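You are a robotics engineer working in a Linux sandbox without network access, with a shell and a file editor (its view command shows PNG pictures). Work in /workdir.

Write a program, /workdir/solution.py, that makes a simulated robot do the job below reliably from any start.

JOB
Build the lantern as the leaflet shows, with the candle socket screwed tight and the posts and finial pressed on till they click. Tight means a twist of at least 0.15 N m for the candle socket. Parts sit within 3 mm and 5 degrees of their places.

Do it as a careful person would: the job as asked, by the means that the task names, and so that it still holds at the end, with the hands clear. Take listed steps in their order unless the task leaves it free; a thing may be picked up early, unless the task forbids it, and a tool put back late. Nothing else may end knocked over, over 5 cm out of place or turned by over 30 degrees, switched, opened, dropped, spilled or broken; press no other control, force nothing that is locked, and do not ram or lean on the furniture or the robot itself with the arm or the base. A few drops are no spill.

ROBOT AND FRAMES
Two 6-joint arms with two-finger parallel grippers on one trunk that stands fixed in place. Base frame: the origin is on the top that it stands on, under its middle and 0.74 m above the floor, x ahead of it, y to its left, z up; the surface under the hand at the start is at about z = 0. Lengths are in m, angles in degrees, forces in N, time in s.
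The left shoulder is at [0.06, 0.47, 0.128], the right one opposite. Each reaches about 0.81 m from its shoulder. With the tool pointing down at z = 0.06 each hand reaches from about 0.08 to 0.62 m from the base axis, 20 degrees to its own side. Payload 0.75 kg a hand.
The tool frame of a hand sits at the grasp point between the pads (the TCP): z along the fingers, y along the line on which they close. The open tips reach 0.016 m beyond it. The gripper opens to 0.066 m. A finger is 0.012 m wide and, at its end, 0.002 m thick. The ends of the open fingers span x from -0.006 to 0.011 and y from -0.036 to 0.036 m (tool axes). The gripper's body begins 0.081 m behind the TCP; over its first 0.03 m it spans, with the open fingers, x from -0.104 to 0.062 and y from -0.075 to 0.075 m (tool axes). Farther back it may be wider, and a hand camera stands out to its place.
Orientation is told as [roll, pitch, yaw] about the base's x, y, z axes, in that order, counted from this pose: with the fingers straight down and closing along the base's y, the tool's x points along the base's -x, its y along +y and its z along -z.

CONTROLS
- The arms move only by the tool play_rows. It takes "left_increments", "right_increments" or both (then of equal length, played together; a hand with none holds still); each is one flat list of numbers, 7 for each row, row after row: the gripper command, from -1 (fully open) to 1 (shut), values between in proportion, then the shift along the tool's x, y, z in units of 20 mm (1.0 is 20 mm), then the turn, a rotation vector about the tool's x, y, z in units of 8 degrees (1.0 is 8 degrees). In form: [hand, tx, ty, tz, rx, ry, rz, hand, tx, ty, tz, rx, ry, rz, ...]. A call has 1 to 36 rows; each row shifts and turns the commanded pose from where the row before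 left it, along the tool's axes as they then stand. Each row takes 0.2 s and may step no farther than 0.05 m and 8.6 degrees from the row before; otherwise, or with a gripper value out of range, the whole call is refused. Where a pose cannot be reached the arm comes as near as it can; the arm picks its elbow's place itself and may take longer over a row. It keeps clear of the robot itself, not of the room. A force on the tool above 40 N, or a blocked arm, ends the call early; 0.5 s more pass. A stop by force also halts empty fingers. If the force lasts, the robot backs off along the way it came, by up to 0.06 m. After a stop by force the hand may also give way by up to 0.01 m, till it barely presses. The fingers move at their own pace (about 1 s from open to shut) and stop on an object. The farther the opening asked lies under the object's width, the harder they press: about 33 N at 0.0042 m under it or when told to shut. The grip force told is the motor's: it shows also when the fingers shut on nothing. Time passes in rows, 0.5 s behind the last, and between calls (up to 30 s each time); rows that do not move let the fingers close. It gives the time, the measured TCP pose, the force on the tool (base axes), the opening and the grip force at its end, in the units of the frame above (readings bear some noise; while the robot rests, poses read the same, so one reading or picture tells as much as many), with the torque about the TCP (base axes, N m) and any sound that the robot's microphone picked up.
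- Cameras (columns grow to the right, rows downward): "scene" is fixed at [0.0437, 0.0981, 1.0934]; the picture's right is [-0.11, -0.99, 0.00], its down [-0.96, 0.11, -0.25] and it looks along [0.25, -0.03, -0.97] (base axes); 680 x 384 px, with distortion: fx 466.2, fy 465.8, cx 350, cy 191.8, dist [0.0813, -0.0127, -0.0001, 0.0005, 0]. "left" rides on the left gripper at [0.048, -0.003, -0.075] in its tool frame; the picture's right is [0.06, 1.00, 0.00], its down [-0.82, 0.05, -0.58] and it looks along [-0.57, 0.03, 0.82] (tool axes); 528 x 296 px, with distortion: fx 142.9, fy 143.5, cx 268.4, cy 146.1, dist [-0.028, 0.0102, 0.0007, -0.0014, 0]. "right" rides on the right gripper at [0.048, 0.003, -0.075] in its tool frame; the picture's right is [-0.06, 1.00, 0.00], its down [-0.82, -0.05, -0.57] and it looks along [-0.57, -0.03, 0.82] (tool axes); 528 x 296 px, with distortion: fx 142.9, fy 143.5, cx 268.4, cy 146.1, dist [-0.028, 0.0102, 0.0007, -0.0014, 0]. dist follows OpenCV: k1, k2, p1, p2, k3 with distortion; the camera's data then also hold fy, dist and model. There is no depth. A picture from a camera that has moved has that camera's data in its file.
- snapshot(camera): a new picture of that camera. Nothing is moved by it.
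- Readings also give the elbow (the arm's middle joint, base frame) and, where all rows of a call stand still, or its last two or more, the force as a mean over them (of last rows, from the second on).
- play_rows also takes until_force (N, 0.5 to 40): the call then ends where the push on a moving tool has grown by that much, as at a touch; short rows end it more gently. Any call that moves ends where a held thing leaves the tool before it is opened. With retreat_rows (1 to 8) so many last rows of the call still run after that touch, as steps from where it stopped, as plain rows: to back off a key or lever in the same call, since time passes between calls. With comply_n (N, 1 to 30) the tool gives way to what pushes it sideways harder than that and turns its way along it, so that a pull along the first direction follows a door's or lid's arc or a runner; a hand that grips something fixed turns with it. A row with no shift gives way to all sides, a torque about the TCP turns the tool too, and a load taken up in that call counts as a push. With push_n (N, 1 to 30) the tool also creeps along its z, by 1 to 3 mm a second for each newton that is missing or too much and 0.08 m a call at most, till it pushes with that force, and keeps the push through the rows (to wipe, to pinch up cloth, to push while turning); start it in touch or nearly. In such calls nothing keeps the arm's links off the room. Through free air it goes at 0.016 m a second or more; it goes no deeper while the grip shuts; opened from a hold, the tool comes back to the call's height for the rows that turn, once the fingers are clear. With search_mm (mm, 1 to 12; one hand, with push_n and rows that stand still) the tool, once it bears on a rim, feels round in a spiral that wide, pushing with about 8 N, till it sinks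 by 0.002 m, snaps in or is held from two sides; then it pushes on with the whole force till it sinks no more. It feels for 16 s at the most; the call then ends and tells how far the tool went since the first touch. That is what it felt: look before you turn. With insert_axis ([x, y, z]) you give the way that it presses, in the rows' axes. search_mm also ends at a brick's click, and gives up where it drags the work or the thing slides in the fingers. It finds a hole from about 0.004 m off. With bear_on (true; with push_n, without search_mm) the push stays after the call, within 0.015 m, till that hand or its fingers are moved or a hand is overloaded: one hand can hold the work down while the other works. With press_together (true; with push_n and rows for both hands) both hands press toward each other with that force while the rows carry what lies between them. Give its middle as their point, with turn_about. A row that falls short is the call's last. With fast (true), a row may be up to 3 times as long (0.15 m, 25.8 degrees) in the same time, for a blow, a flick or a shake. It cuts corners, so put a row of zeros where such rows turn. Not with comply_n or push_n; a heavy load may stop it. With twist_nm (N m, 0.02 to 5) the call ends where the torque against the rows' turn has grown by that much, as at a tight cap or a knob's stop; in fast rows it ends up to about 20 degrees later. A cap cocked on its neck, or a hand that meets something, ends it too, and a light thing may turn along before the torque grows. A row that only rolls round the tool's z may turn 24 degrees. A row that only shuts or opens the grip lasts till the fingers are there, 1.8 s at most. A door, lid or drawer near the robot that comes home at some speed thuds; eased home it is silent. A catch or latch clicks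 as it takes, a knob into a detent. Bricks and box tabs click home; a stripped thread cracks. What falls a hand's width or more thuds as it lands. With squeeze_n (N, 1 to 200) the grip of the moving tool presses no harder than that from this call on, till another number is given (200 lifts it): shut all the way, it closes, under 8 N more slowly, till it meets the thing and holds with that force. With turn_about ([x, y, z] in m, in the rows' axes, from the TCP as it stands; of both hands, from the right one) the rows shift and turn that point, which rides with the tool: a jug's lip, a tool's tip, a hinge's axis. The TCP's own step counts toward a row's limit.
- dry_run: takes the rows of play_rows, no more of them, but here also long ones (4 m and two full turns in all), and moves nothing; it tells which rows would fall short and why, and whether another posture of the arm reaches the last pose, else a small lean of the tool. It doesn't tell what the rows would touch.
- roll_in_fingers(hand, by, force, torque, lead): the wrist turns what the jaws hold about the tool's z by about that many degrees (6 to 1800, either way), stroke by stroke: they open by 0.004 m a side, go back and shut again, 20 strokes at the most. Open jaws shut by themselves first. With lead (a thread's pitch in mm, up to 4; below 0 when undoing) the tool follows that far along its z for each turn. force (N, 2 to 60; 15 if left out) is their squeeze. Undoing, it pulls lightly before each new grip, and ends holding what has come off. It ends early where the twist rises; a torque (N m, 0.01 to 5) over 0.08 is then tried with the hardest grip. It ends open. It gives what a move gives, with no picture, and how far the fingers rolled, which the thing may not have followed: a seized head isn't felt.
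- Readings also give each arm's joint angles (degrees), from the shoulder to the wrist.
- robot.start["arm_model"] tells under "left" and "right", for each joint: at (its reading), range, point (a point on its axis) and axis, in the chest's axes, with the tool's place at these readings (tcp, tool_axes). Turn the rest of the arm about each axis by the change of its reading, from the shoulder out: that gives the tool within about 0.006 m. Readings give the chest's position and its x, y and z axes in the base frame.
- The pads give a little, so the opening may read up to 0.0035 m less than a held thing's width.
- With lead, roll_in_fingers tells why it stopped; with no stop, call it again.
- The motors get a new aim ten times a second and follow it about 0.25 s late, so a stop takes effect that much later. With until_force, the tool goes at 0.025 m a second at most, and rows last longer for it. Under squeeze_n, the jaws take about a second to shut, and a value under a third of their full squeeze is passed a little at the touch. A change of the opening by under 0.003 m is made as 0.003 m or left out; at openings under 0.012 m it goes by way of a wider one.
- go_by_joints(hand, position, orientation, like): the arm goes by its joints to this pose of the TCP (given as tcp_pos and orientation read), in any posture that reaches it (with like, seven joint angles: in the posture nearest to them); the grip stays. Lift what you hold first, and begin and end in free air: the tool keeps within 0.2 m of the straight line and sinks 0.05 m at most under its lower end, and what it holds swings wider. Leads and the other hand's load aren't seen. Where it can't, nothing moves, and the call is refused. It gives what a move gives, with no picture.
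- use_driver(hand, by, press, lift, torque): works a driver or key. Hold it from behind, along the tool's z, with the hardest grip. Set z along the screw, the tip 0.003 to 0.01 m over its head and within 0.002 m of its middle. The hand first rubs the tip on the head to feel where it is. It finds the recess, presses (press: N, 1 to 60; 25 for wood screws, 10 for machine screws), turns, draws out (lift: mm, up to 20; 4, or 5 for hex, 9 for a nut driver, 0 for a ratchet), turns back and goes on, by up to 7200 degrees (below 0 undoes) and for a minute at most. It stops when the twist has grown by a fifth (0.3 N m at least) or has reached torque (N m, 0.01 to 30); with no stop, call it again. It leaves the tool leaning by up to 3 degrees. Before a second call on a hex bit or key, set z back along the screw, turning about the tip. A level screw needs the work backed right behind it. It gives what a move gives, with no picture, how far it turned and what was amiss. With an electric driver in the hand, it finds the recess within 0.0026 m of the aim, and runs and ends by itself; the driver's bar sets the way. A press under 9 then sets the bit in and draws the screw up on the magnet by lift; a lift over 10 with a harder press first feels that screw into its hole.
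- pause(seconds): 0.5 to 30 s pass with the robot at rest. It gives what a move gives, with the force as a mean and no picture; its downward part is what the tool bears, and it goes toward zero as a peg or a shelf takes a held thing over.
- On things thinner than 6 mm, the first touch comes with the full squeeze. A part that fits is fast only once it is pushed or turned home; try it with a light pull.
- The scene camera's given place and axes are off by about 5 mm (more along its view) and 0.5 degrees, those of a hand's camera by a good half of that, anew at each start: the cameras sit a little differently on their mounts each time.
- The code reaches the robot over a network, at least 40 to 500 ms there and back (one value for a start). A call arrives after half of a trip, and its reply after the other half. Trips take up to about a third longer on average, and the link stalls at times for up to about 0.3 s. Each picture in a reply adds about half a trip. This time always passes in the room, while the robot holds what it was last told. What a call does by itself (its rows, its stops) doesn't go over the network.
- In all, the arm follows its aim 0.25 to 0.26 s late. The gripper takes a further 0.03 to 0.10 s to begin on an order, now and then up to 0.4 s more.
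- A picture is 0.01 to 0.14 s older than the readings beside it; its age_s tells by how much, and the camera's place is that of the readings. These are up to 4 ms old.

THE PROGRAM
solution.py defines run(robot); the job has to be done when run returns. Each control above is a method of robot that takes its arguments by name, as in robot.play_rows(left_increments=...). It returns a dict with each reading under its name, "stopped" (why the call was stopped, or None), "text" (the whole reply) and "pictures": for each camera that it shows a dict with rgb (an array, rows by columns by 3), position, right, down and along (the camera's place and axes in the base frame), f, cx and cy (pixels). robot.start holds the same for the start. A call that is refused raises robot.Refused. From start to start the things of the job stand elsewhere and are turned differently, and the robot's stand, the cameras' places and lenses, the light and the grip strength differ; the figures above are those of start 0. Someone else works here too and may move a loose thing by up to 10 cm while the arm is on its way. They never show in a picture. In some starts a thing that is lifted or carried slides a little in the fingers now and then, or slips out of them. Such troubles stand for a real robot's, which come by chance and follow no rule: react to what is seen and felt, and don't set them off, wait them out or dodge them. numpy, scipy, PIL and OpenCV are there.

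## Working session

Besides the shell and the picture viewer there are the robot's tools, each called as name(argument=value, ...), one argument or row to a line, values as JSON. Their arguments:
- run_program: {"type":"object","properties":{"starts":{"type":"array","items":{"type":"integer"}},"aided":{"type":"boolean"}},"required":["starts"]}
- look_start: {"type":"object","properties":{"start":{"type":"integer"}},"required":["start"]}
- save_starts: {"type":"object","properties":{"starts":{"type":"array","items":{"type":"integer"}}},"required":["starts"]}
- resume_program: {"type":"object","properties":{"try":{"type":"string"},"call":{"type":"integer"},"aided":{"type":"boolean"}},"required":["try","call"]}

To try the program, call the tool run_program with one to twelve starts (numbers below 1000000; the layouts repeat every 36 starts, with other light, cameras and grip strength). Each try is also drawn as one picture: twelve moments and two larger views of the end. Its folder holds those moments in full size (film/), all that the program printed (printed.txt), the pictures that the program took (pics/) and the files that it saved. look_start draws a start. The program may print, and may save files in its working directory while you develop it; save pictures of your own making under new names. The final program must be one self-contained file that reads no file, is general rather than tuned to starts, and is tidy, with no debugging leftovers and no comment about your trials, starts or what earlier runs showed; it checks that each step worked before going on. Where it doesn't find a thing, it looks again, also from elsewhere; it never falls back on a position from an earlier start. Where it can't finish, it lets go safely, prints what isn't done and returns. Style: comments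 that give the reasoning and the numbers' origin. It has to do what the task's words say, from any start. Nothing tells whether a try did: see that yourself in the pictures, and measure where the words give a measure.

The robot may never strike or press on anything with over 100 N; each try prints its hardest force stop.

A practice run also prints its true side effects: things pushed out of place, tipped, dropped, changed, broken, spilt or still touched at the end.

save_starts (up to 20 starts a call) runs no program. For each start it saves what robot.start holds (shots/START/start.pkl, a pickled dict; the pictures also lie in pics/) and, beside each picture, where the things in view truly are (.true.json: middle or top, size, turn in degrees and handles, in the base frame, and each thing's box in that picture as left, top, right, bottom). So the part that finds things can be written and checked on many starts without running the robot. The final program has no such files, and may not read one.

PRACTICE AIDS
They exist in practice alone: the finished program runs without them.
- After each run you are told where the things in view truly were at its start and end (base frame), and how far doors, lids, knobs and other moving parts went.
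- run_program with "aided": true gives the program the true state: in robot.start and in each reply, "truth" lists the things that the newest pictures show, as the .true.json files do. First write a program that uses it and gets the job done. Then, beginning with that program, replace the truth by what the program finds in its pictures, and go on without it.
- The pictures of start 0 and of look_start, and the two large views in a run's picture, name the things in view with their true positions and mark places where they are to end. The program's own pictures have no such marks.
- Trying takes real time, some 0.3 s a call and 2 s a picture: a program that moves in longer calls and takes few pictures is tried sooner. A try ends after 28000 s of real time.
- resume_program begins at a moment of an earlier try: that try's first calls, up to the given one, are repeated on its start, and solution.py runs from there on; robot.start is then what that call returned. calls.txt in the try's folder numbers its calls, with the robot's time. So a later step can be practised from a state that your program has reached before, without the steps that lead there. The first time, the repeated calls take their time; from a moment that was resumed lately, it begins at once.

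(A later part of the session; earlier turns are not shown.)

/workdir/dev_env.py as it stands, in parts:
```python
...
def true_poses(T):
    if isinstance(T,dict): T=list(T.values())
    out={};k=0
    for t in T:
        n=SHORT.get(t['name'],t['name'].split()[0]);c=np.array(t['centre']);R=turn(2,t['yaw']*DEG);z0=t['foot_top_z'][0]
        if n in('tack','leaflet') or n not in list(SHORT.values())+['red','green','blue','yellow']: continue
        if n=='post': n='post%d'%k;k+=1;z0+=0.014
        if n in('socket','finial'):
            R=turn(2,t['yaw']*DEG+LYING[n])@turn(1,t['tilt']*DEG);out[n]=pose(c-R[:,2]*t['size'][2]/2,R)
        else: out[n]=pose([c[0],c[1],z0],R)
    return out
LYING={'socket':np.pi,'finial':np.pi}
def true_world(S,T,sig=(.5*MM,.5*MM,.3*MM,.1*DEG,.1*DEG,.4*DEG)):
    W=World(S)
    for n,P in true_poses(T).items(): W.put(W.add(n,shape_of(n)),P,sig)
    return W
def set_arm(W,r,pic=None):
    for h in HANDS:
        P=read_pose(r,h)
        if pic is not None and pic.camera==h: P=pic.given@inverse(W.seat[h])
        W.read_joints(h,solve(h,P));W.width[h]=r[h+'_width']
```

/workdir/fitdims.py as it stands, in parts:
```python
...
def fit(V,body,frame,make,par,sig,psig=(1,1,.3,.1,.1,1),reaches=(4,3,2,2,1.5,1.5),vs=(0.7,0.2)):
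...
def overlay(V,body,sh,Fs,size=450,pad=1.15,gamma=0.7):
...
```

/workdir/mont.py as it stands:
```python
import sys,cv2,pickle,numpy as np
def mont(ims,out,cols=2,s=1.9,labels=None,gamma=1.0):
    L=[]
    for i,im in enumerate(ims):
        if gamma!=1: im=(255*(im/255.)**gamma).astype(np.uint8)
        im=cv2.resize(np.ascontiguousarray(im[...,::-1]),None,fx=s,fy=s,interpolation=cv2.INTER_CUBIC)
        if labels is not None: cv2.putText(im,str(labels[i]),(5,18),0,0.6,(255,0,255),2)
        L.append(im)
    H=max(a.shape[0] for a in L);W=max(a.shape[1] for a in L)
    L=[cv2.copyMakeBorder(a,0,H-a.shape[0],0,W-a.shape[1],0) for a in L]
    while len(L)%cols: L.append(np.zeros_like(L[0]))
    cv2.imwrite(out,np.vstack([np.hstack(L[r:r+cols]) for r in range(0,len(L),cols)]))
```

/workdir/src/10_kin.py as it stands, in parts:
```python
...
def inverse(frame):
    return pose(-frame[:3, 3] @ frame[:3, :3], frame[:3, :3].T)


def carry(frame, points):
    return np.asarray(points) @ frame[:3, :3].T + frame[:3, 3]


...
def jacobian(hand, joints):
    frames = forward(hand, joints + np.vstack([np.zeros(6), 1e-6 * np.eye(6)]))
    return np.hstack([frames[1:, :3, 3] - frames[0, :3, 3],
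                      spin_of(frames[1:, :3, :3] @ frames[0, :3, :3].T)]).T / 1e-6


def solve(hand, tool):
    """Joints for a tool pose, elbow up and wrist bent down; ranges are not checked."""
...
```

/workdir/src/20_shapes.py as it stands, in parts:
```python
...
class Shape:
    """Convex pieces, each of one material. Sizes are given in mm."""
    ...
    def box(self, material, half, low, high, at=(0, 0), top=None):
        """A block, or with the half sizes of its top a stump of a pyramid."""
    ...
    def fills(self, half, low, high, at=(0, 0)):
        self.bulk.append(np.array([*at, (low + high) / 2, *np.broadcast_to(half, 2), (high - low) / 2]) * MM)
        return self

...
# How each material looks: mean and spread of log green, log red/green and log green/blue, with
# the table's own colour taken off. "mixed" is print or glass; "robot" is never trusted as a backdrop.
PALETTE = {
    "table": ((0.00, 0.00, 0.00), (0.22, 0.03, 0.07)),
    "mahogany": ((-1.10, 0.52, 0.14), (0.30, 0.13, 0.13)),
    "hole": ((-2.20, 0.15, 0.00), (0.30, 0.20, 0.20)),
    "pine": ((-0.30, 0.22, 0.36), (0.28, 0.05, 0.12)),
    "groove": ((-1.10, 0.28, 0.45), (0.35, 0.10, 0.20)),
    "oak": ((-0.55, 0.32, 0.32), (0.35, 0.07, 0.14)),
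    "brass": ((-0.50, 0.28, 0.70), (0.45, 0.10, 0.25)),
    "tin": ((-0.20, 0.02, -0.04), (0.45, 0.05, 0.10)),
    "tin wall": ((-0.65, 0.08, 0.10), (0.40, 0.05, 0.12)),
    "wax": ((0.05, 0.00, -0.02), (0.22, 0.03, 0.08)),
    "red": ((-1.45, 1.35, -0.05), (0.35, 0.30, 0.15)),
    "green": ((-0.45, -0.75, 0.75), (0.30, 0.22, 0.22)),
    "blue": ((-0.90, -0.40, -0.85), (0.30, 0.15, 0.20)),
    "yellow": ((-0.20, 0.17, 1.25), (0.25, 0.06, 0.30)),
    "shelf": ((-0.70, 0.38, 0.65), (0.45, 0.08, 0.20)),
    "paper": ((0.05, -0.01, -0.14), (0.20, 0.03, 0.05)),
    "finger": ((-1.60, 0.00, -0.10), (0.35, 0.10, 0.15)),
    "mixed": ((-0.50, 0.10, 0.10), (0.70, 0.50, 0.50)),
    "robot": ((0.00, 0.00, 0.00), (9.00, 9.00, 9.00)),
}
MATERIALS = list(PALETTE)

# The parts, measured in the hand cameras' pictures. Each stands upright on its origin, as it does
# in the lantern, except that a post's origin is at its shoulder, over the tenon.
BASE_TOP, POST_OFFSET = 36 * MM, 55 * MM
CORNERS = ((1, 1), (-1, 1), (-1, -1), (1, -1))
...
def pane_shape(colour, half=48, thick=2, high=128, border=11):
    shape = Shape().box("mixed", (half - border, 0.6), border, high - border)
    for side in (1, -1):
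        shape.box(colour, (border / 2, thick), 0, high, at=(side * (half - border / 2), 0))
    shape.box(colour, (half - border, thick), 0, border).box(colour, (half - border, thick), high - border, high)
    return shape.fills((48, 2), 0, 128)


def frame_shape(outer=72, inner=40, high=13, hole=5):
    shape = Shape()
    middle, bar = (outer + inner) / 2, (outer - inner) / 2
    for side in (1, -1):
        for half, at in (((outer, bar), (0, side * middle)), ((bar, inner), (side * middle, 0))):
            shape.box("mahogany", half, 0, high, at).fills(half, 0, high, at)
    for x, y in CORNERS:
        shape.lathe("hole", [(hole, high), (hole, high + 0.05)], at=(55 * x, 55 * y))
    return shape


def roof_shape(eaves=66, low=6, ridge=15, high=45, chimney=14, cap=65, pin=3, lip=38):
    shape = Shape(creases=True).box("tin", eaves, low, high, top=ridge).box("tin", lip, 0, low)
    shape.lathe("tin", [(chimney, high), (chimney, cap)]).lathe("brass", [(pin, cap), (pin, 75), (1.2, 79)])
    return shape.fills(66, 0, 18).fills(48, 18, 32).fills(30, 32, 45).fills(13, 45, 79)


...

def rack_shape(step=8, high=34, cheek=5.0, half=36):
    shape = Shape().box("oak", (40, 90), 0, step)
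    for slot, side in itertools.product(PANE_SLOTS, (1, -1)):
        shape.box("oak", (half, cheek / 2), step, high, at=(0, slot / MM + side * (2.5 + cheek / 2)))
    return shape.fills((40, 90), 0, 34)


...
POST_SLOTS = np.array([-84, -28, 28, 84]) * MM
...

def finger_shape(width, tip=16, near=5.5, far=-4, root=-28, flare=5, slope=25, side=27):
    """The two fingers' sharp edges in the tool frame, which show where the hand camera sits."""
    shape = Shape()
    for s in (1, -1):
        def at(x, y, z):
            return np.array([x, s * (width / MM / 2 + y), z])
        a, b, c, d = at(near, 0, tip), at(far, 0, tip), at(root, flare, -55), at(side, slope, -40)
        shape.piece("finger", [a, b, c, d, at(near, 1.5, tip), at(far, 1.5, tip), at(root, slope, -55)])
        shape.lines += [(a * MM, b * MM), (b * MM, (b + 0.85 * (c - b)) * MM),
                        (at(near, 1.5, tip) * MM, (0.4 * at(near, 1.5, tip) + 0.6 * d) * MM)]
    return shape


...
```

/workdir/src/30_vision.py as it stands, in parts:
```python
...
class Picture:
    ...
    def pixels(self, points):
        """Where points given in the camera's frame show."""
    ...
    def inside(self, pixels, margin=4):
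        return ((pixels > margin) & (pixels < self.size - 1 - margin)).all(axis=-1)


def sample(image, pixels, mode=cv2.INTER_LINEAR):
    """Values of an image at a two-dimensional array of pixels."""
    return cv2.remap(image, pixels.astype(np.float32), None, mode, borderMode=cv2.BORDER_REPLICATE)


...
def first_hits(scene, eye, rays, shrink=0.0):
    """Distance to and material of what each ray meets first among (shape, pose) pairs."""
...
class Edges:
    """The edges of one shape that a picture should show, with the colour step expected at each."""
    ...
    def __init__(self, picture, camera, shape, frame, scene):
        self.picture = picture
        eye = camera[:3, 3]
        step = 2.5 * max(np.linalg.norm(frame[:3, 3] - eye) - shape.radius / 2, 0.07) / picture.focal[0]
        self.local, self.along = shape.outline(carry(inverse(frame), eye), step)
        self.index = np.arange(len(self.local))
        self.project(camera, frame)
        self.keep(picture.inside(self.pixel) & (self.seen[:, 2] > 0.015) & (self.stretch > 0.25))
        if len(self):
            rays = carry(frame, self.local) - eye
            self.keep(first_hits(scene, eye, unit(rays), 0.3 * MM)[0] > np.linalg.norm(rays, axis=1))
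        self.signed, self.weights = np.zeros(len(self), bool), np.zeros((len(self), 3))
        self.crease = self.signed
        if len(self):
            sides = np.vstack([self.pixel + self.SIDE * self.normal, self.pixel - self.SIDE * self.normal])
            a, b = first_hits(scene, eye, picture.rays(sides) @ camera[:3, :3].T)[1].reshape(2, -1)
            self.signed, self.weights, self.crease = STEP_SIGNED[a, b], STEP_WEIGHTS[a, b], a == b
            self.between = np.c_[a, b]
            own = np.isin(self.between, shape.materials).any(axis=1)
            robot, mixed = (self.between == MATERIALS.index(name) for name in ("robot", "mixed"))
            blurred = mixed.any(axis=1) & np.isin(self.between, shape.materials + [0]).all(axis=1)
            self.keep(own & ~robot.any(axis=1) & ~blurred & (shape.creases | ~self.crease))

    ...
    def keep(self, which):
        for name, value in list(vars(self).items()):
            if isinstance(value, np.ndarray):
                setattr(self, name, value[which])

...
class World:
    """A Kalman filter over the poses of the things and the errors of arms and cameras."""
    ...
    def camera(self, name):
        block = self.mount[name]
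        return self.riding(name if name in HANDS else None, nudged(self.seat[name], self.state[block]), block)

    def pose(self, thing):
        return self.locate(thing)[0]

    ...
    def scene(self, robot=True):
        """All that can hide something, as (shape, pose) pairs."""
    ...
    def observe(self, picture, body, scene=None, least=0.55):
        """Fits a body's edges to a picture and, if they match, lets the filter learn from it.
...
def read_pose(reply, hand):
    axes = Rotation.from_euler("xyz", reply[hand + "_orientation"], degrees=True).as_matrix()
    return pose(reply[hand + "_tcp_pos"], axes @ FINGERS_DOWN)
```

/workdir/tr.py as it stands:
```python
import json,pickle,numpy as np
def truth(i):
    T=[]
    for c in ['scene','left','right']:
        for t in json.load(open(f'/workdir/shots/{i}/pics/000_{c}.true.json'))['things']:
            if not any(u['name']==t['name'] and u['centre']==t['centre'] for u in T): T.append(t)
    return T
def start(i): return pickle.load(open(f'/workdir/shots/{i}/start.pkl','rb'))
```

View /workdir/v/a.png

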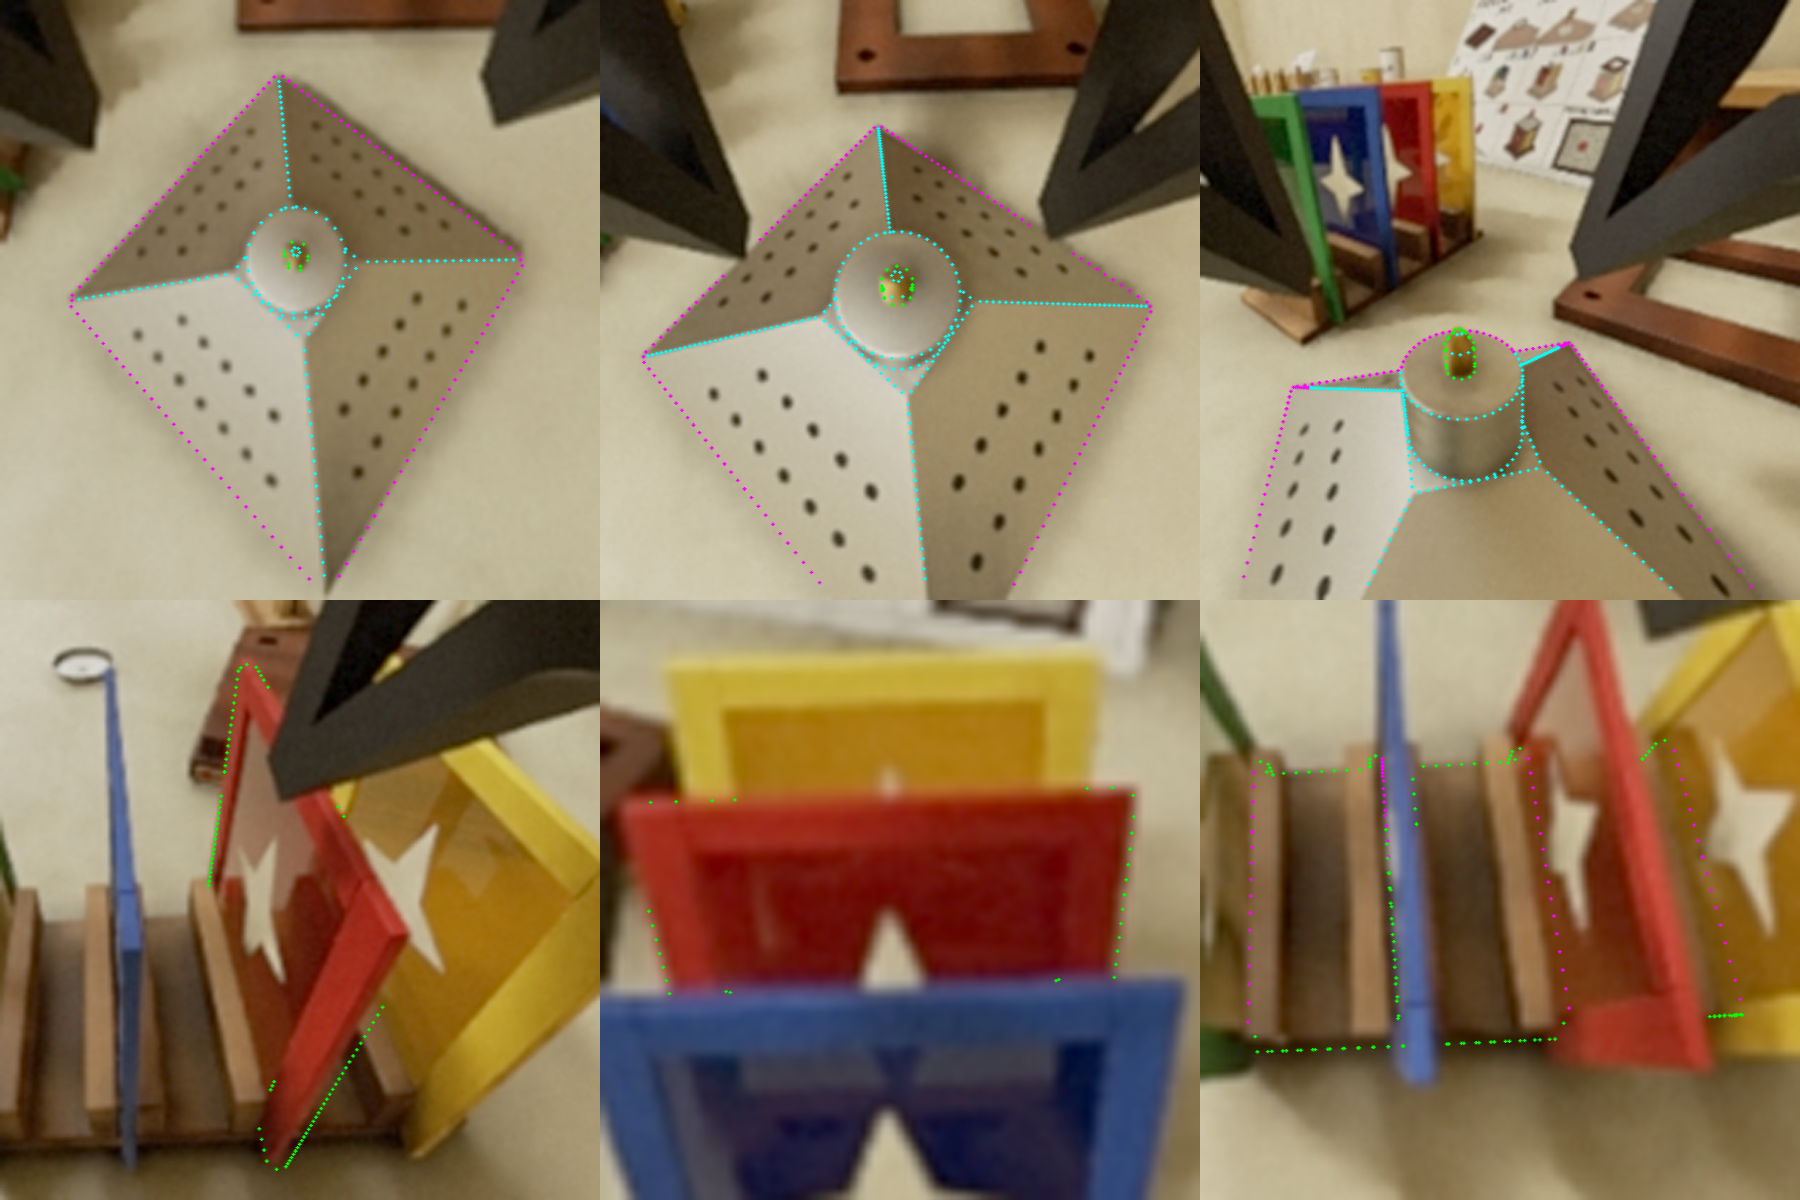

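```bash
cd /workdir; python3 - <<'EOF'
s=open('/workdir/src/20_shapes.py').read()
s=s.replace('eaves=66, low=6, ridge=15, high=45, chimney=14, cap=65, pin=3, lip=38','eaves=66, low=12, ridge=16, high=48, chimney=15.9, cap=67.5, pin=3.7, lip=38')
s=s.replace('.fills(66, 0, 18).fills(48, 18, 32).fills(30, 32, 45).fills(13, 45, 79)','.fills(66, 10, 22).fills(52, 0, 34).fills(34, 34, 48).fills(15, 48, 79)')
s=s.replace('outer=72, inner=40, high=13, hole=5','outer=71.8, inner=40.2, high=12.5, hole=5')
s=s.replace('Shape().box("mixed", (half - border, 0.6)','Shape().box(colour + " glass", (half - border, 0.6)')
s=s.replace('''    "shelf":''','''    "red glass": ((-1.45, 1.0, -0.05), (0.45, 0.45, 0.2)),
    "green glass": ((-0.7, -0.3, 0.6), (0.45, 0.3, 0.3)),
    "blue glass": ((-1.2, -0.1, -0.5), (0.5, 0.25, 0.35)),
    "yellow glass": ((-0.6, 0.3, 1.0), (0.4, 0.12, 0.4)),
    "shelf":''')
s=s.replace('"mixed"','"print"')
s=s.replace('step=8, high=34, cheek=5.0, half=36','step=8, high=34, cheek=6.0, half=39')
open('/workdir/src/20_shapes.py','w').write(s)
s=open('/workdir/src/30_vision.py').read()
s=s.replace('''            robot, mixed = (self.between == MATERIALS.index(name) for name in ("robot", "mixed"))
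            blurred = mixed.any(axis=1) & np.isin(self.between, shape.materials + [0]).all(axis=1)
            self.keep(own & ~robot.any(axis=1) & ~blurred & (shape.creases | ~self.crease))''','''            vague = [MATERIALS.index("robot")] + [kind for kind in shape.materials if MATERIALS[kind] in MOTLEY]
            self.keep(own & ~np.isin(self.between, vague).any(axis=1) & (shape.creases | ~self.crease))''')
open('/workdir/src/30_vision.py','w').write(s)
s=open('/workdir/src/20_shapes.py').read()
s=s.replace('MATERIALS = list(PALETTE)\n','MATERIALS = list(PALETTE)\nMOTLEY = ("print", "red glass", "green glass", "blue glass", "yellow glass")\n')
open('/workdir/src/20_shapes.py','w').write(s)
s=open('/workdir/dev_env.py').read()
s=s.replace('''    return out
LYING''','''    C=[out[k] for k in('green','blue','red','yellow') if k in out]
    if 'rack' not in out and len(C)==4: out['rack']=pose(np.mean([c[:3,3] for c in C],0)*(1,1,0),C[0][:3,:3])
    if 'holder' in out and k<4:
        for i in range(4): out['post%d'%i]=out['holder']@pose([POST_SLOTS[i],0,0.024])
    return out
LYING''')
open('/workdir/dev_env.py','w').write(s)
EOF
cat > pal.py <<'EOF'
from dev_env import *
from collections import defaultdict
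D=defaultdict(list)
def collect(W,pic,ok):
    cam=W.camera(pic.camera)[0];h,w=pic.rgb.shape[:2];st=2
    gx,gy=np.meshgrid(np.arange(0,w,st),np.arange(0,h,st));px=np.c_[gx.ravel(),gy.ravel()]
    rays=pic.rays(px)@cam[:3,:3].T
    sc=W.scene();d,m=first_hits(sc,cam[:3,3],rays)
    d2,m2=first_hits([(W.bodies[k].shape,W.pose(W.bodies[k])) for k in ok],cam[:3,3],rays)
    t=-cam[2,3]/np.minimum(rays[:,2],-1e-6);P=cam[:3,3]+t[:,None]*rays
    table=(m==0)&np.isinf(d)&(P[:,0]>0.03)&(P[:,0]<0.48)&(np.abs(P[:,1])<0.5)
    if table.sum()<300: return
    T=pic.tint[px[:,1],px[:,0]];t0=np.median(T[table],0);D['t0'].append(t0[None])
    m=np.where(table,0,np.where((d2==d)&np.isfinite(d)&(m>0),m,99)).reshape(gx.shape).astype(np.uint8)
    for k in np.unique(m):
        if k==99: continue
        mask=(m==k).astype(np.uint8)
        er=cv2.erode(mask,np.ones((2,2) if MATERIALS[k] not in('groove','hole','tin wall') else (1,1),np.uint8))
        v=T[er.ravel()>0]-t0
        if len(v)>3: D[MATERIALS[k]].append(v[np.random.permutation(len(v))[:60]])
for f,s in(('runs/004_start0',0),('runs/005_start9',9),('runs/005_start30',30)):
    L=pickle.load(open(f+'/log.pkl','rb'));T=truth(s)
    if isinstance(L,tuple): L=L[0]
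    W=true_world(start(s),T)
    for n,h,r,p,c in L[5:] if s==0 else L[::2]:
        pic=Picture(h,p);set_arm(W,r,pic);sc=W.scene();ok=[]
        for k in sorted(W.bodies,key=lambda k:k not in('base','frame')):
            v=W.observe(pic,W.bodies[k])
            if v and v>0.7: ok.append(k)
        collect(W,pic,ok)
    print(s,{h:(W.state[W.offset[h]]/DEG).round(2) for h in HANDS})
for k,v in D.items():
    a=np.vstack(v);q=np.percentile(a,[16,50,84],axis=0);print('%-12s'%k,len(v),q[1].round(2),((q[2]-q[0])/2).round(2),a.std(0).round(2))
EOF
time python3 pal.py
```

```text
0 {'left': array([ 0.18,  0.  ,  0.21, -1.3 ,  0.05, -0.3 ]), 'right': array([-1.51,  0.1 , -0.61,  1.73,  2.45, -3.  ])}
9 {'left': array([ 1.12,  0.29, -0.15, -2.41, -0.62,  0.93]), 'right': array([ 0.22, -0.55, -0.11,  1.19, -0.94,  2.45])}
30 {'left': array([ 0.  ,  0.2 , -0.24,  0.85,  0.04,  0.62]), 'right': array([ 0.27,  0.39, -0.01,  0.4 , -0.58,  1.17])}
t0           116 [5.22 0.04 0.21] [0.07 0.02 0.03] [0.09 0.02 0.03]
table        116 [ 0. -0. -0.] [0.18 0.03 0.07] [0.27 0.07 0.1 ]
mahogany     107 [-1.08  0.46  0.17] [0.28 0.11 0.14] [0.37 0.13 0.14]
hole         103 [-2.3   0.45 -0.05] [0.51 0.22 0.15] [0.49 0.2  0.15]
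oak          51 [-1.06  0.31  0.3 ] [0.71 0.09 0.12] [0.64 0.1  0.16]
wax          44 [-0.02  0.01  0.01] [0.31 0.05 0.11] [0.31 0.04 0.1 ]
green        53 [-0.64 -0.57  0.59] [0.38 0.22 0.19] [0.39 0.21 0.18]
blue         68 [-1.12 -0.28 -0.77] [0.26 0.19 0.17] [0.3  0.2  0.19]
green glass  38 [-0.8  -0.06  0.34] [0.55 0.25 0.29] [0.5  0.28 0.27]
blue glass   49 [-1.25 -0.   -0.48] [0.6  0.17 0.37] [0.58 0.22 0.33]
brass        20 [-0.78  0.32  0.78] [0.32 0.09 0.26] [0.31 0.09 0.25]
pine         59 [-0.4   0.22  0.35] [0.33 0.08 0.11] [0.34 0.08 0.12]
groove       56 [-1.32  0.32  0.44] [0.63 0.11 0.19] [0.57 0.11 0.21]
yellow       48 [-0.21  0.17  1.08] [0.22 0.07 0.26] [0.26 0.07 0.25]
yellow glass 45 [-0.55  0.34  1.09] [0.18 0.09 0.55] [0.2  0.1  0.47]
tin          52 [-0.25  0.04  0.04] [0.38 0.07 0.16] [0.33 0.06 0.14]
tin wall     21 [-0.46  0.02  0.02] [0.27 0.03 0.07] [0.28 0.04 0.08]
print        56 [-0.87  0.15  0.24] [0.43 0.23 0.15] [0.41 0.26 0.16]
red          82 [-1.55  1.29  0.12] [0.45 0.32 0.09] [0.45 0.32 0.15]
red glass    56 [-1.66  1.03  0.07] [0.86 0.66 0.14] [0.73 0.55 0.2 ]
real	1m14.392s
user	1m41.246s
sys	0m0.461s
```

```bash
cd /workdir; python3 - <<'EOF'
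import re
s=open('/workdir/src/20_shapes.py').read()
a=s.index('PALETTE = {');b=s.index('MATERIALS = list')
s=s[:a]+'''PALETTE = {
    "table": ((0.00, 0.00, 0.00), (0.22, 0.03, 0.07)),
    "mahogany": ((-1.10, 0.47, 0.16), (0.30, 0.12, 0.14)),
    "hole": ((-2.30, 0.40, -0.05), (0.40, 0.22, 0.16)),
    "pine": ((-0.38, 0.22, 0.35), (0.32, 0.07, 0.11)),
    "groove": ((-1.30, 0.32, 0.44), (0.45, 0.11, 0.19)),
    "oak": ((-0.80, 0.31, 0.30), (0.55, 0.08, 0.13)),
    "brass": ((-0.70, 0.31, 0.76), (0.40, 0.09, 0.26)),
    "tin": ((-0.20, 0.02, 0.00), (0.38, 0.06, 0.14)),
    "tin wall": ((-0.55, 0.04, 0.04), (0.35, 0.04, 0.09)),
    "wax": ((0.05, 0.00, -0.04), (0.25, 0.04, 0.09)),
    "red": ((-1.50, 1.30, 0.08), (0.42, 0.30, 0.13)),
    "green": ((-0.60, -0.60, 0.62), (0.36, 0.22, 0.20)),
    "blue": ((-1.08, -0.30, -0.78), (0.28, 0.18, 0.18)),
    "yellow": ((-0.21, 0.17, 1.12), (0.24, 0.07, 0.26)),
    "red glass": ((-1.60, 1.03, 0.07), (0.75, 0.55, 0.16)),
    "green glass": ((-0.80, -0.10, 0.36), (0.50, 0.26, 0.28)),
    "blue glass": ((-1.25, 0.00, -0.48), (0.58, 0.20, 0.35)),
    "yellow glass": ((-0.55, 0.34, 1.09), (0.20, 0.09, 0.48)),
    "shelf": ((-0.70, 0.38, 0.65), (0.45, 0.08, 0.20)),
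    "paper": ((0.05, -0.01, -0.14), (0.20, 0.03, 0.05)),
    "finger": ((-1.60, 0.00, -0.10), (0.35, 0.10, 0.15)),
    "print": ((-0.87, 0.15, 0.24), (0.45, 0.25, 0.16)),
    "robot": ((0.00, 0.00, 0.00), (9.00, 9.00, 9.00)),
}
'''+s[b:]
s=s.replace('"mixed" is print or glass; "robot"','"robot"').replace('"print" is print or glass; "robot"','"robot"')
open('/workdir/src/20_shapes.py','w').write(s)
EOF
cat > t5.py <<'EOF'
from dev_env import *
for f in('runs/005_start9','runs/005_start30'):
    L=pickle.load(open(f+'/log.pkl','rb'))[0]
    for hand in HANDS:
        G=[];T=[];Q=[]
        for n,h,r,p,c in L:
            if h!=hand: continue
            q=solve(h,read_pose(r,h));qc=solve(h,pose(*c))
            w=np.r_[r.get(h+'_mean force',r[h+'_contact_force']),r[h+'_ft_torque']]
            G.append((qc-q)/DEG);T.append(jacobian(h,q).T@w);Q.append(q)
        G=np.array(G);T=np.array(T)
        print(f,hand,len(G))
        for j in range(6):
            k=np.polyfit(T[:,j],G[:,j],1);res=G[:,j]-np.polyval(k,T[:,j]);print('  j',j+1,'deg/Nm %.3f off %.3f'%tuple(k),'gap sd %.3f res %.3f  |gap| %.2f'%(G[:,j].std(),res.std(),np.median(np.abs(G[:,j]-np.mean(G[:,j])))))
EOF
python3 t5.py
```

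```text
runs/005_start9 left 42
  j 1 deg/Nm -0.203 off -0.168 gap sd 0.332 res 0.324  |gap| 0.29
  j 2 deg/Nm 0.219 off -0.505 gap sd 0.389 res 0.365  |gap| 0.26
  j 3 deg/Nm -0.109 off -0.008 gap sd 0.363 res 0.217  |gap| 0.28
  j 4 deg/Nm 0.065 off 0.460 gap sd 0.295 res 0.294  |gap| 0.13
  j 5 deg/Nm -0.019 off -0.143 gap sd 0.224 res 0.222  |gap| 0.13
  j 6 deg/Nm -2.530 off -0.330 gap sd 0.353 res 0.297  |gap| 0.28
runs/005_start9 right 42
  j 1 deg/Nm -0.216 off -0.006 gap sd 0.363 res 0.350  |gap| 0.33
  j 2 deg/Nm 0.384 off 0.075 gap sd 0.555 res 0.448  |gap| 0.51
  j 3 deg/Nm -0.124 off -0.709 gap sd 0.478 res 0.296  |gap| 0.40
  j 4 deg/Nm -0.973 off 0.262 gap sd 0.440 res 0.396  |gap| 0.17
  j 5 deg/Nm 0.012 off 0.313 gap sd 0.363 res 0.362  |gap| 0.27
  j 6 deg/Nm -1.421 off 0.060 gap sd 0.512 res 0.487  |gap| 0.39
runs/005_start30 left 42
  j 1 deg/Nm -0.288 off -0.616 gap sd 0.357 res 0.342  |gap| 0.29
  j 2 deg/Nm 0.359 off -0.388 gap sd 0.594 res 0.575  |gap| 0.60
  j 3 deg/Nm -0.114 off -0.185 gap sd 0.393 res 0.306  |gap| 0.33
  j 4 deg/Nm -0.188 off 1.001 gap sd 0.474 res 0.471  |gap| 0.20
  j 5 deg/Nm 0.017 off 0.012 gap sd 0.360 res 0.359  |gap| 0.23
  j 6 deg/Nm -4.054 off -0.714 gap sd 0.464 res 0.337  |gap| 0.26
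runs/005_start30 right 42
  j 1 deg/Nm -0.145 off 0.070 gap sd 0.357 res 0.350  |gap| 0.25
  j 2 deg/Nm 0.296 off -0.036 gap sd 0.520 res 0.443  |gap| 0.50
  j 3 deg/Nm -0.133 off -0.431 gap sd 0.503 res 0.304  |gap| 0.45
  j 4 deg/Nm -0.565 off 0.071 gap sd 0.472 res 0.456  |gap| 0.21
  j 5 deg/Nm 0.020 off 0.223 gap sd 0.217 res 0.213  |gap| 0.14
  j 6 deg/Nm -3.539 off 0.129 gap sd 0.525 res 0.315  |gap| 0.42
```

```bash
cd /workdir; cat > t6.py <<'EOF'
from fitdims import *
class B: shape=None
VV=[]
for f,s in(('runs/005_start9',9),('runs/005_start30',30)):
    L=pickle.load(open(f+'/log.pkl','rb'))[0]
    W=true_world(start(s),truth(s))
    for n,h,r,p,c in L:
        pic=Picture(h,p);set_arm(W,r,pic)
        for k in('base','frame'): W.observe(pic,W.bodies[k],least=.7)
    for h in HANDS: print(s,h,W.state[W.mount[h]]/([MM]*3+[DEG]*3),np.sqrt(np.diag(W.spread))[W.mount[h]]/([MM]*3+[DEG]*3))
    for i,(n,h,r,p,c) in enumerate(L):
        if n!='base' or i%9==0:
            pic=Picture(h,p);set_arm(W,r,pic);T=inverse(W.pose(h))
            VV.append((s,h,r[h+'_width'],pic,T@W.camera(h)[0],[(sh,T@F) for sh,F in W.scene(False)]))
pickle.dump(VV,open('vv.pkl','wb'));print([(v[0],v[1][0],v[2]) for v in VV])
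ims=[]
for s,h,w,pic,cam,sc in [v for v in VV if v[2]<0.06][:5]+VV[:1]:
    sh=finger_shape(w);e=Edges(pic,cam,sh,np.eye(4),sc+[(sh,np.eye(4))])
    im=cv2.resize((255*(pic.rgb/255.)**.55).astype(np.uint8),None,fx=3,fy=3,interpolation=cv2.INTER_CUBIC)
    for u,sg,cr in zip(e.pixel,e.signed,e.crease): cv2.circle(im,tuple(np.round(((u+0.5)*3-0.5)*8).astype(int)),9,(0,255,0) if sg else (255,0,255),-1,cv2.LINE_AA,3)
    ims.append(im[330:888,480:1140][::-1,::-1])
mont(ims,'v/a.png',cols=3,s=1)
EOF
python3 t6.py
```

```text
9 left [ 2.9833 -4.218  -1.6718  0.1403 -0.2966  0.0122] [0.2366 0.3322 0.4239 0.0471 0.0519 0.2961]
9 right [ 1.0616 -0.66   -4.3643 -0.1154 -0.0484  0.0492] [0.2737 0.3871 0.5493 0.0593 0.0571 0.2961]
30 left [-1.8828  0.3003 -0.4485 -0.0498 -0.0646 -0.0104] [0.2547 0.3309 0.3901 0.0511 0.0541 0.2963]
30 right [ 1.3086 -1.07   -4.8181 -0.1715 -0.0164  0.0152] [0.3484 0.3847 0.5815 0.0615 0.073  0.2961]
[(9, 'l', 0.066), (9, 'l', 0.066), (9, 'l', 0.066), (9, 'l', 0.066), (9, 'l', 0.066), (9, 'l', 0.0499), (9, 'l', 0.0331), (9, 'l', 0.017), (9, 'l', 0.006), (9, 'l', 0.0), (9, 'r', 0.066), (9, 'r', 0.066), (9, 'r', 0.066), (9, 'r', 0.066), (9, 'r', 0.066), (9, 'r', 0.0499), (9, 'r', 0.0331), (9, 'r', 0.0161), (9, 'r', 0.006), (9, 'r', 0.0), (30, 'l', 0.066), (30, 'l', 0.066), (30, 'l', 0.066), (30, 'l', 0.066), (30, 'l', 0.066), (30, 'l', 0.0499), (30, 'l', 0.033), (30, 'l', 0.0169), (30, 'l', 0.006), (30, 'l', 0.0), (30, 'r', 0.066), (30, 'r', 0.066), (30, 'r', 0.066), (30, 'r', 0.066), (30, 'r', 0.066), (30, 'r', 0.0499), (30, 'r', 0.033), (30, 'r', 0.0169), (30, 'r', 0.006), (30, 'r', 0.0)]
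```

View /workdir/v/a.png

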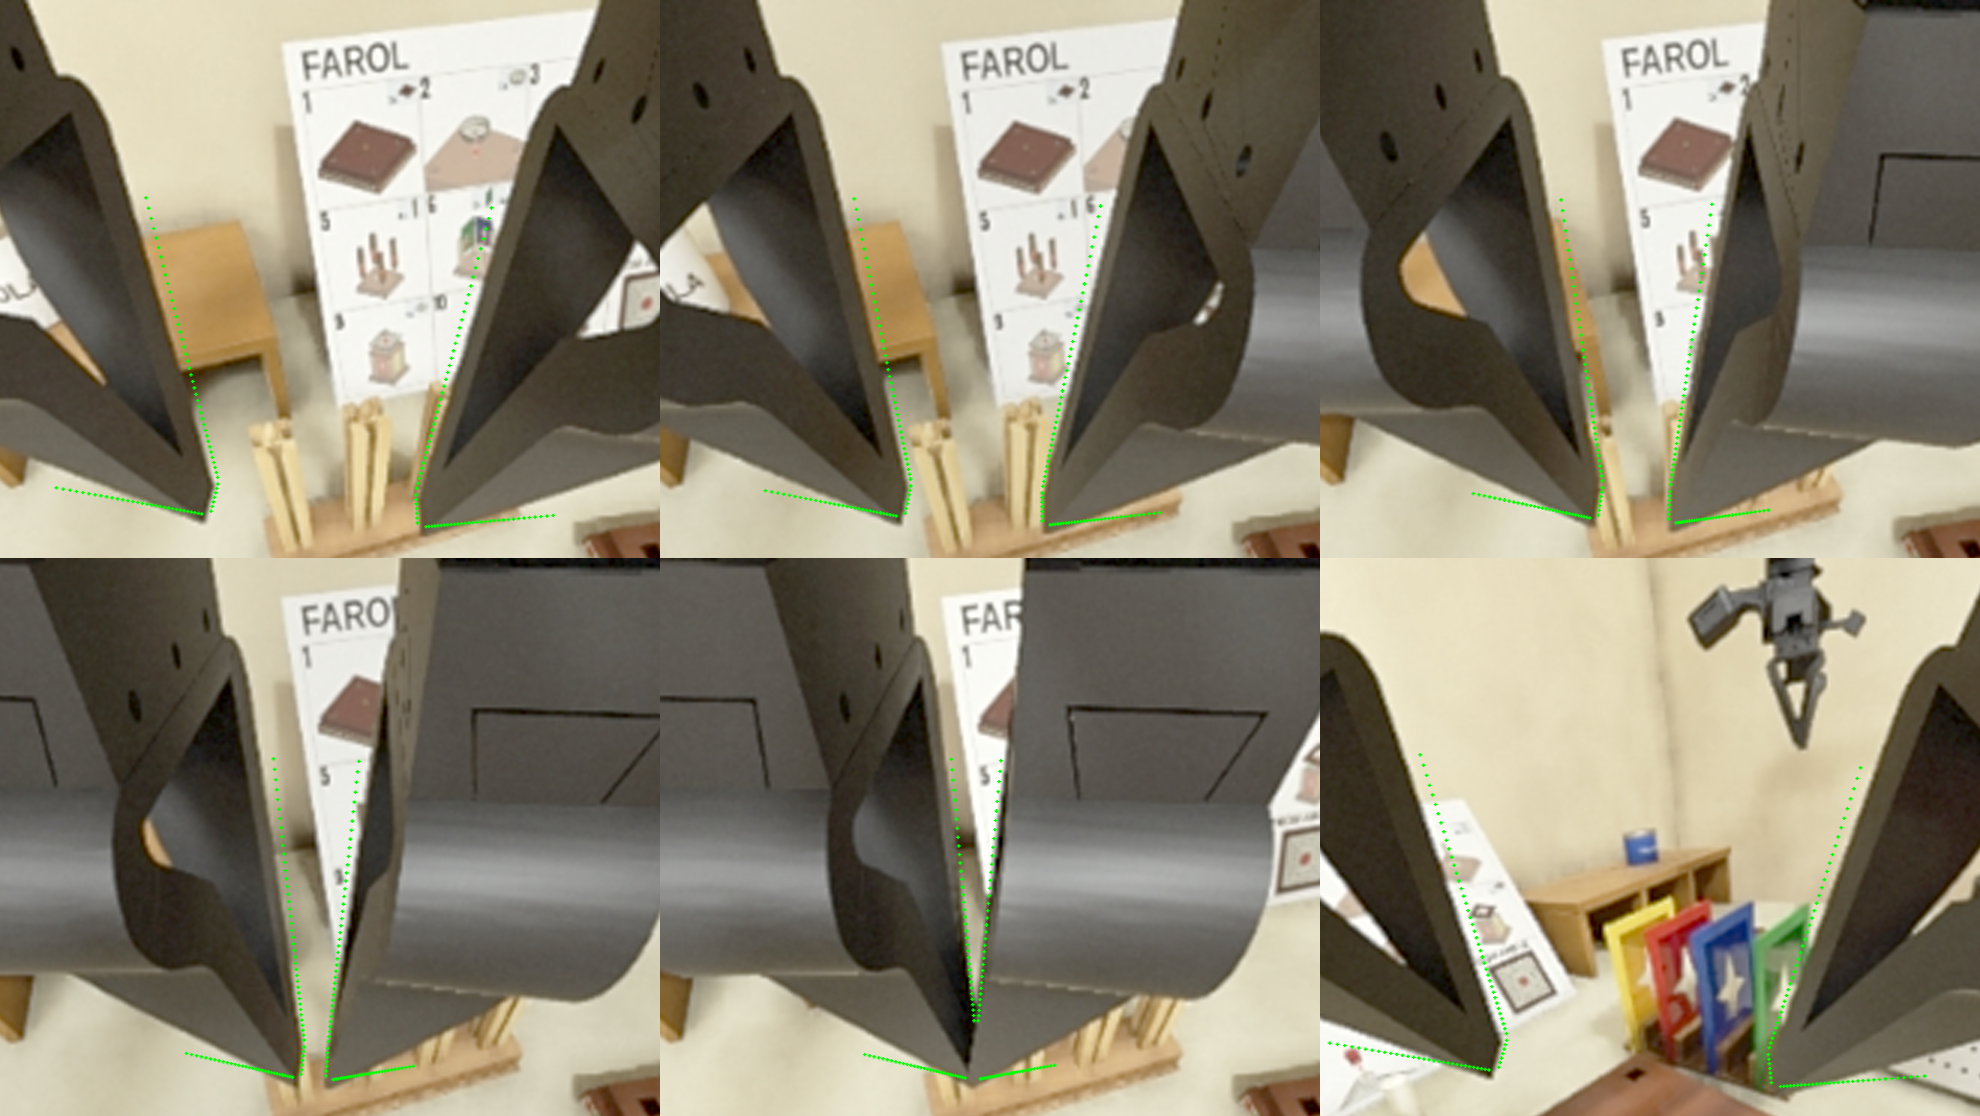

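```bash
cd /workdir; cat > t7.py <<'EOF'
from fitdims import *
import fitdims
VV=pickle.load(open('vv.pkl','rb'))
class B: shape=None
ims=[]
for key in((9,'left'),(9,'right'),(30,'left'),(30,'right')):
  for w0 in(0.066,0.033):
    V=[(pic,cam,sc) for s,h,w,pic,cam,sc in VV if (s,h)==key and abs(w-w0)<.001]
    r=fit(V,B,np.eye(4),lambda **k:finger_shape(w0,**k),dict(near=6,far=-4,flare=7.5,side=17),{'*':2,'side':6},psig=(.3,.3,.3,.03,.03,.1),vs=(.03,.01),reaches=(6,4,3,2,1.5,1.5))
  ims+=overlay(V,B,*r)[:1]
mont(ims,'v/a.png',cols=4,s=1)
EOF
python3 t7.py
```

```text
near=8.04(0.28) far=-1.64(0.29) flare=7.59(0.15) side=19.62(0.29) | tw [ 0.3991  0.1823 -0.9807] [ 0.0183 -0.0028  0.1764] rms 0.20 inl 0.95
near=7.82(0.32) far=-1.81(0.41) flare=7.54(0.13) side=19.73(0.37) | tw [ 0.1582  0.1083 -0.1139] [ 0.0001 -0.0005  0.0597] rms 0.15 inl 0.98
near=8.00(0.30) far=-1.74(0.30) flare=7.38(0.16) side=19.65(0.31) | tw [ 0.2547 -0.047   0.0732] [-0.0388 -0.0017 -0.1547] rms 0.18 inl 0.97
near=8.27(0.33) far=-1.85(0.43) flare=7.43(0.14) side=19.73(0.38) | tw [ 0.1337 -0.0184  0.024 ] [-0.0061 -0.0001 -0.0248] rms 0.15 inl 0.95
near=8.16(0.30) far=-1.52(0.30) flare=7.62(0.16) side=19.67(0.31) | tw [ 0.2545  0.7426 -1.9895] [ 0.0357 -0.0003 -0.0558] rms 0.21 inl 0.95
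near=7.63(0.32) far=-1.60(0.39) flare=7.49(0.13) side=19.25(0.36) | tw [ 0.1289  0.7407 -0.1729] [ 0.0053 -0.0001  0.0003] rms 0.22 inl 0.97
near=9.23(0.30) far=-0.19(0.30) flare=8.10(0.16) side=20.91(0.31) | tw [ 0.1751  1.3073 -1.1656] [-0.0118  0.0009  0.0846] rms 0.17 inl 0.95
near=8.87(0.33) far=-0.40(0.43) flare=7.83(0.15) side=20.76(0.37) | tw [ 0.1594  1.2289 -0.1333] [-0.0004  0.0004 -0.06  ] rms 0.20 inl 0.92
```

```bash
cd /workdir; sed -i 's/tip=16, near=5.5, far=-4, root=-28, flare=5, slope=25, side=27/tip=16, near=8.3, far=-1.5, root=-28, flare=7.6, slope=25, side=19.8/' src/20_shapes.py
cat > rect.py <<'EOF'
from dev_env import *
def rectify(pic,cam,z,xr=(0.35,0.85),yr=(-0.8,0.8),res=0.002):
    xs=np.arange(xr[1],xr[0],-res);ys=np.arange(yr[1],yr[0],-res);Y,X=np.meshgrid(ys,xs)
    q=carry(inverse(cam),np.dstack([X,Y,np.full(X.shape,z)]));u=pic.pixels(q)
    im=sample(pic.rgb,u,cv2.INTER_CUBIC);im[~pic.inside(u,0)|(q[...,2]<0.01)]=0;im=np.clip(im,0,255).astype(np.uint8).copy()
    for x in np.arange(0,1,.1):
        if xr[0]<x<xr[1]: r=int(round((xr[1]-x)/res));im[r,::4]=(0,255,255)
    for y in np.arange(-.8,.9,.1):
        if yr[0]+.001<y<yr[1]-.001: c=int(round((yr[1]-y)/res));im[::(2 if abs(y)<.01 else 4),c]=(0,255,255)
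    return im
if __name__=='__main__':
    ims=[];lab=[]
    for i in(0,1,2,3,4,5,7,9):
        S=start(i);W=true_world(S,truth(i));pic=Picture('scene',S['pictures']['scene'])
        sh=[W.observe(pic,W.bodies[k]) for k in('base','frame','holder') if k in W.bodies]
        ims.append(rectify(pic,W.camera('scene')[0],0.116));lab.append(str(i)+str([t['centre'][:2] for t in truth(i) if 'tack' in t['name']]));print(i,sh)
    mont(ims,'v/a.png',cols=2,s=1.2,labels=lab)
EOF
python3 rect.py
```

```text
0 [np.float64(0.965), np.float64(0.98), np.float64(0.8562091503267973)]
1 [np.float64(0.9720930232558139), np.float64(1.0), np.float64(0.9272727272727272)]
2 [np.float64(0.933933933933934), np.float64(1.0), np.float64(0.896551724137931)]
3 [np.float64(0.9546742209631728), np.float64(0.9387755102040817)]
4 [np.float64(0.9342723004694836), np.float64(0.9298245614035088)]
5 [np.float64(0.7692307692307693), np.float64(0.9571428571428572)]
7 [np.float64(0.9723756906077348), np.float64(1.0)]
9 [np.float64(0.8527397260273972), np.float64(0.9042553191489362)]
```

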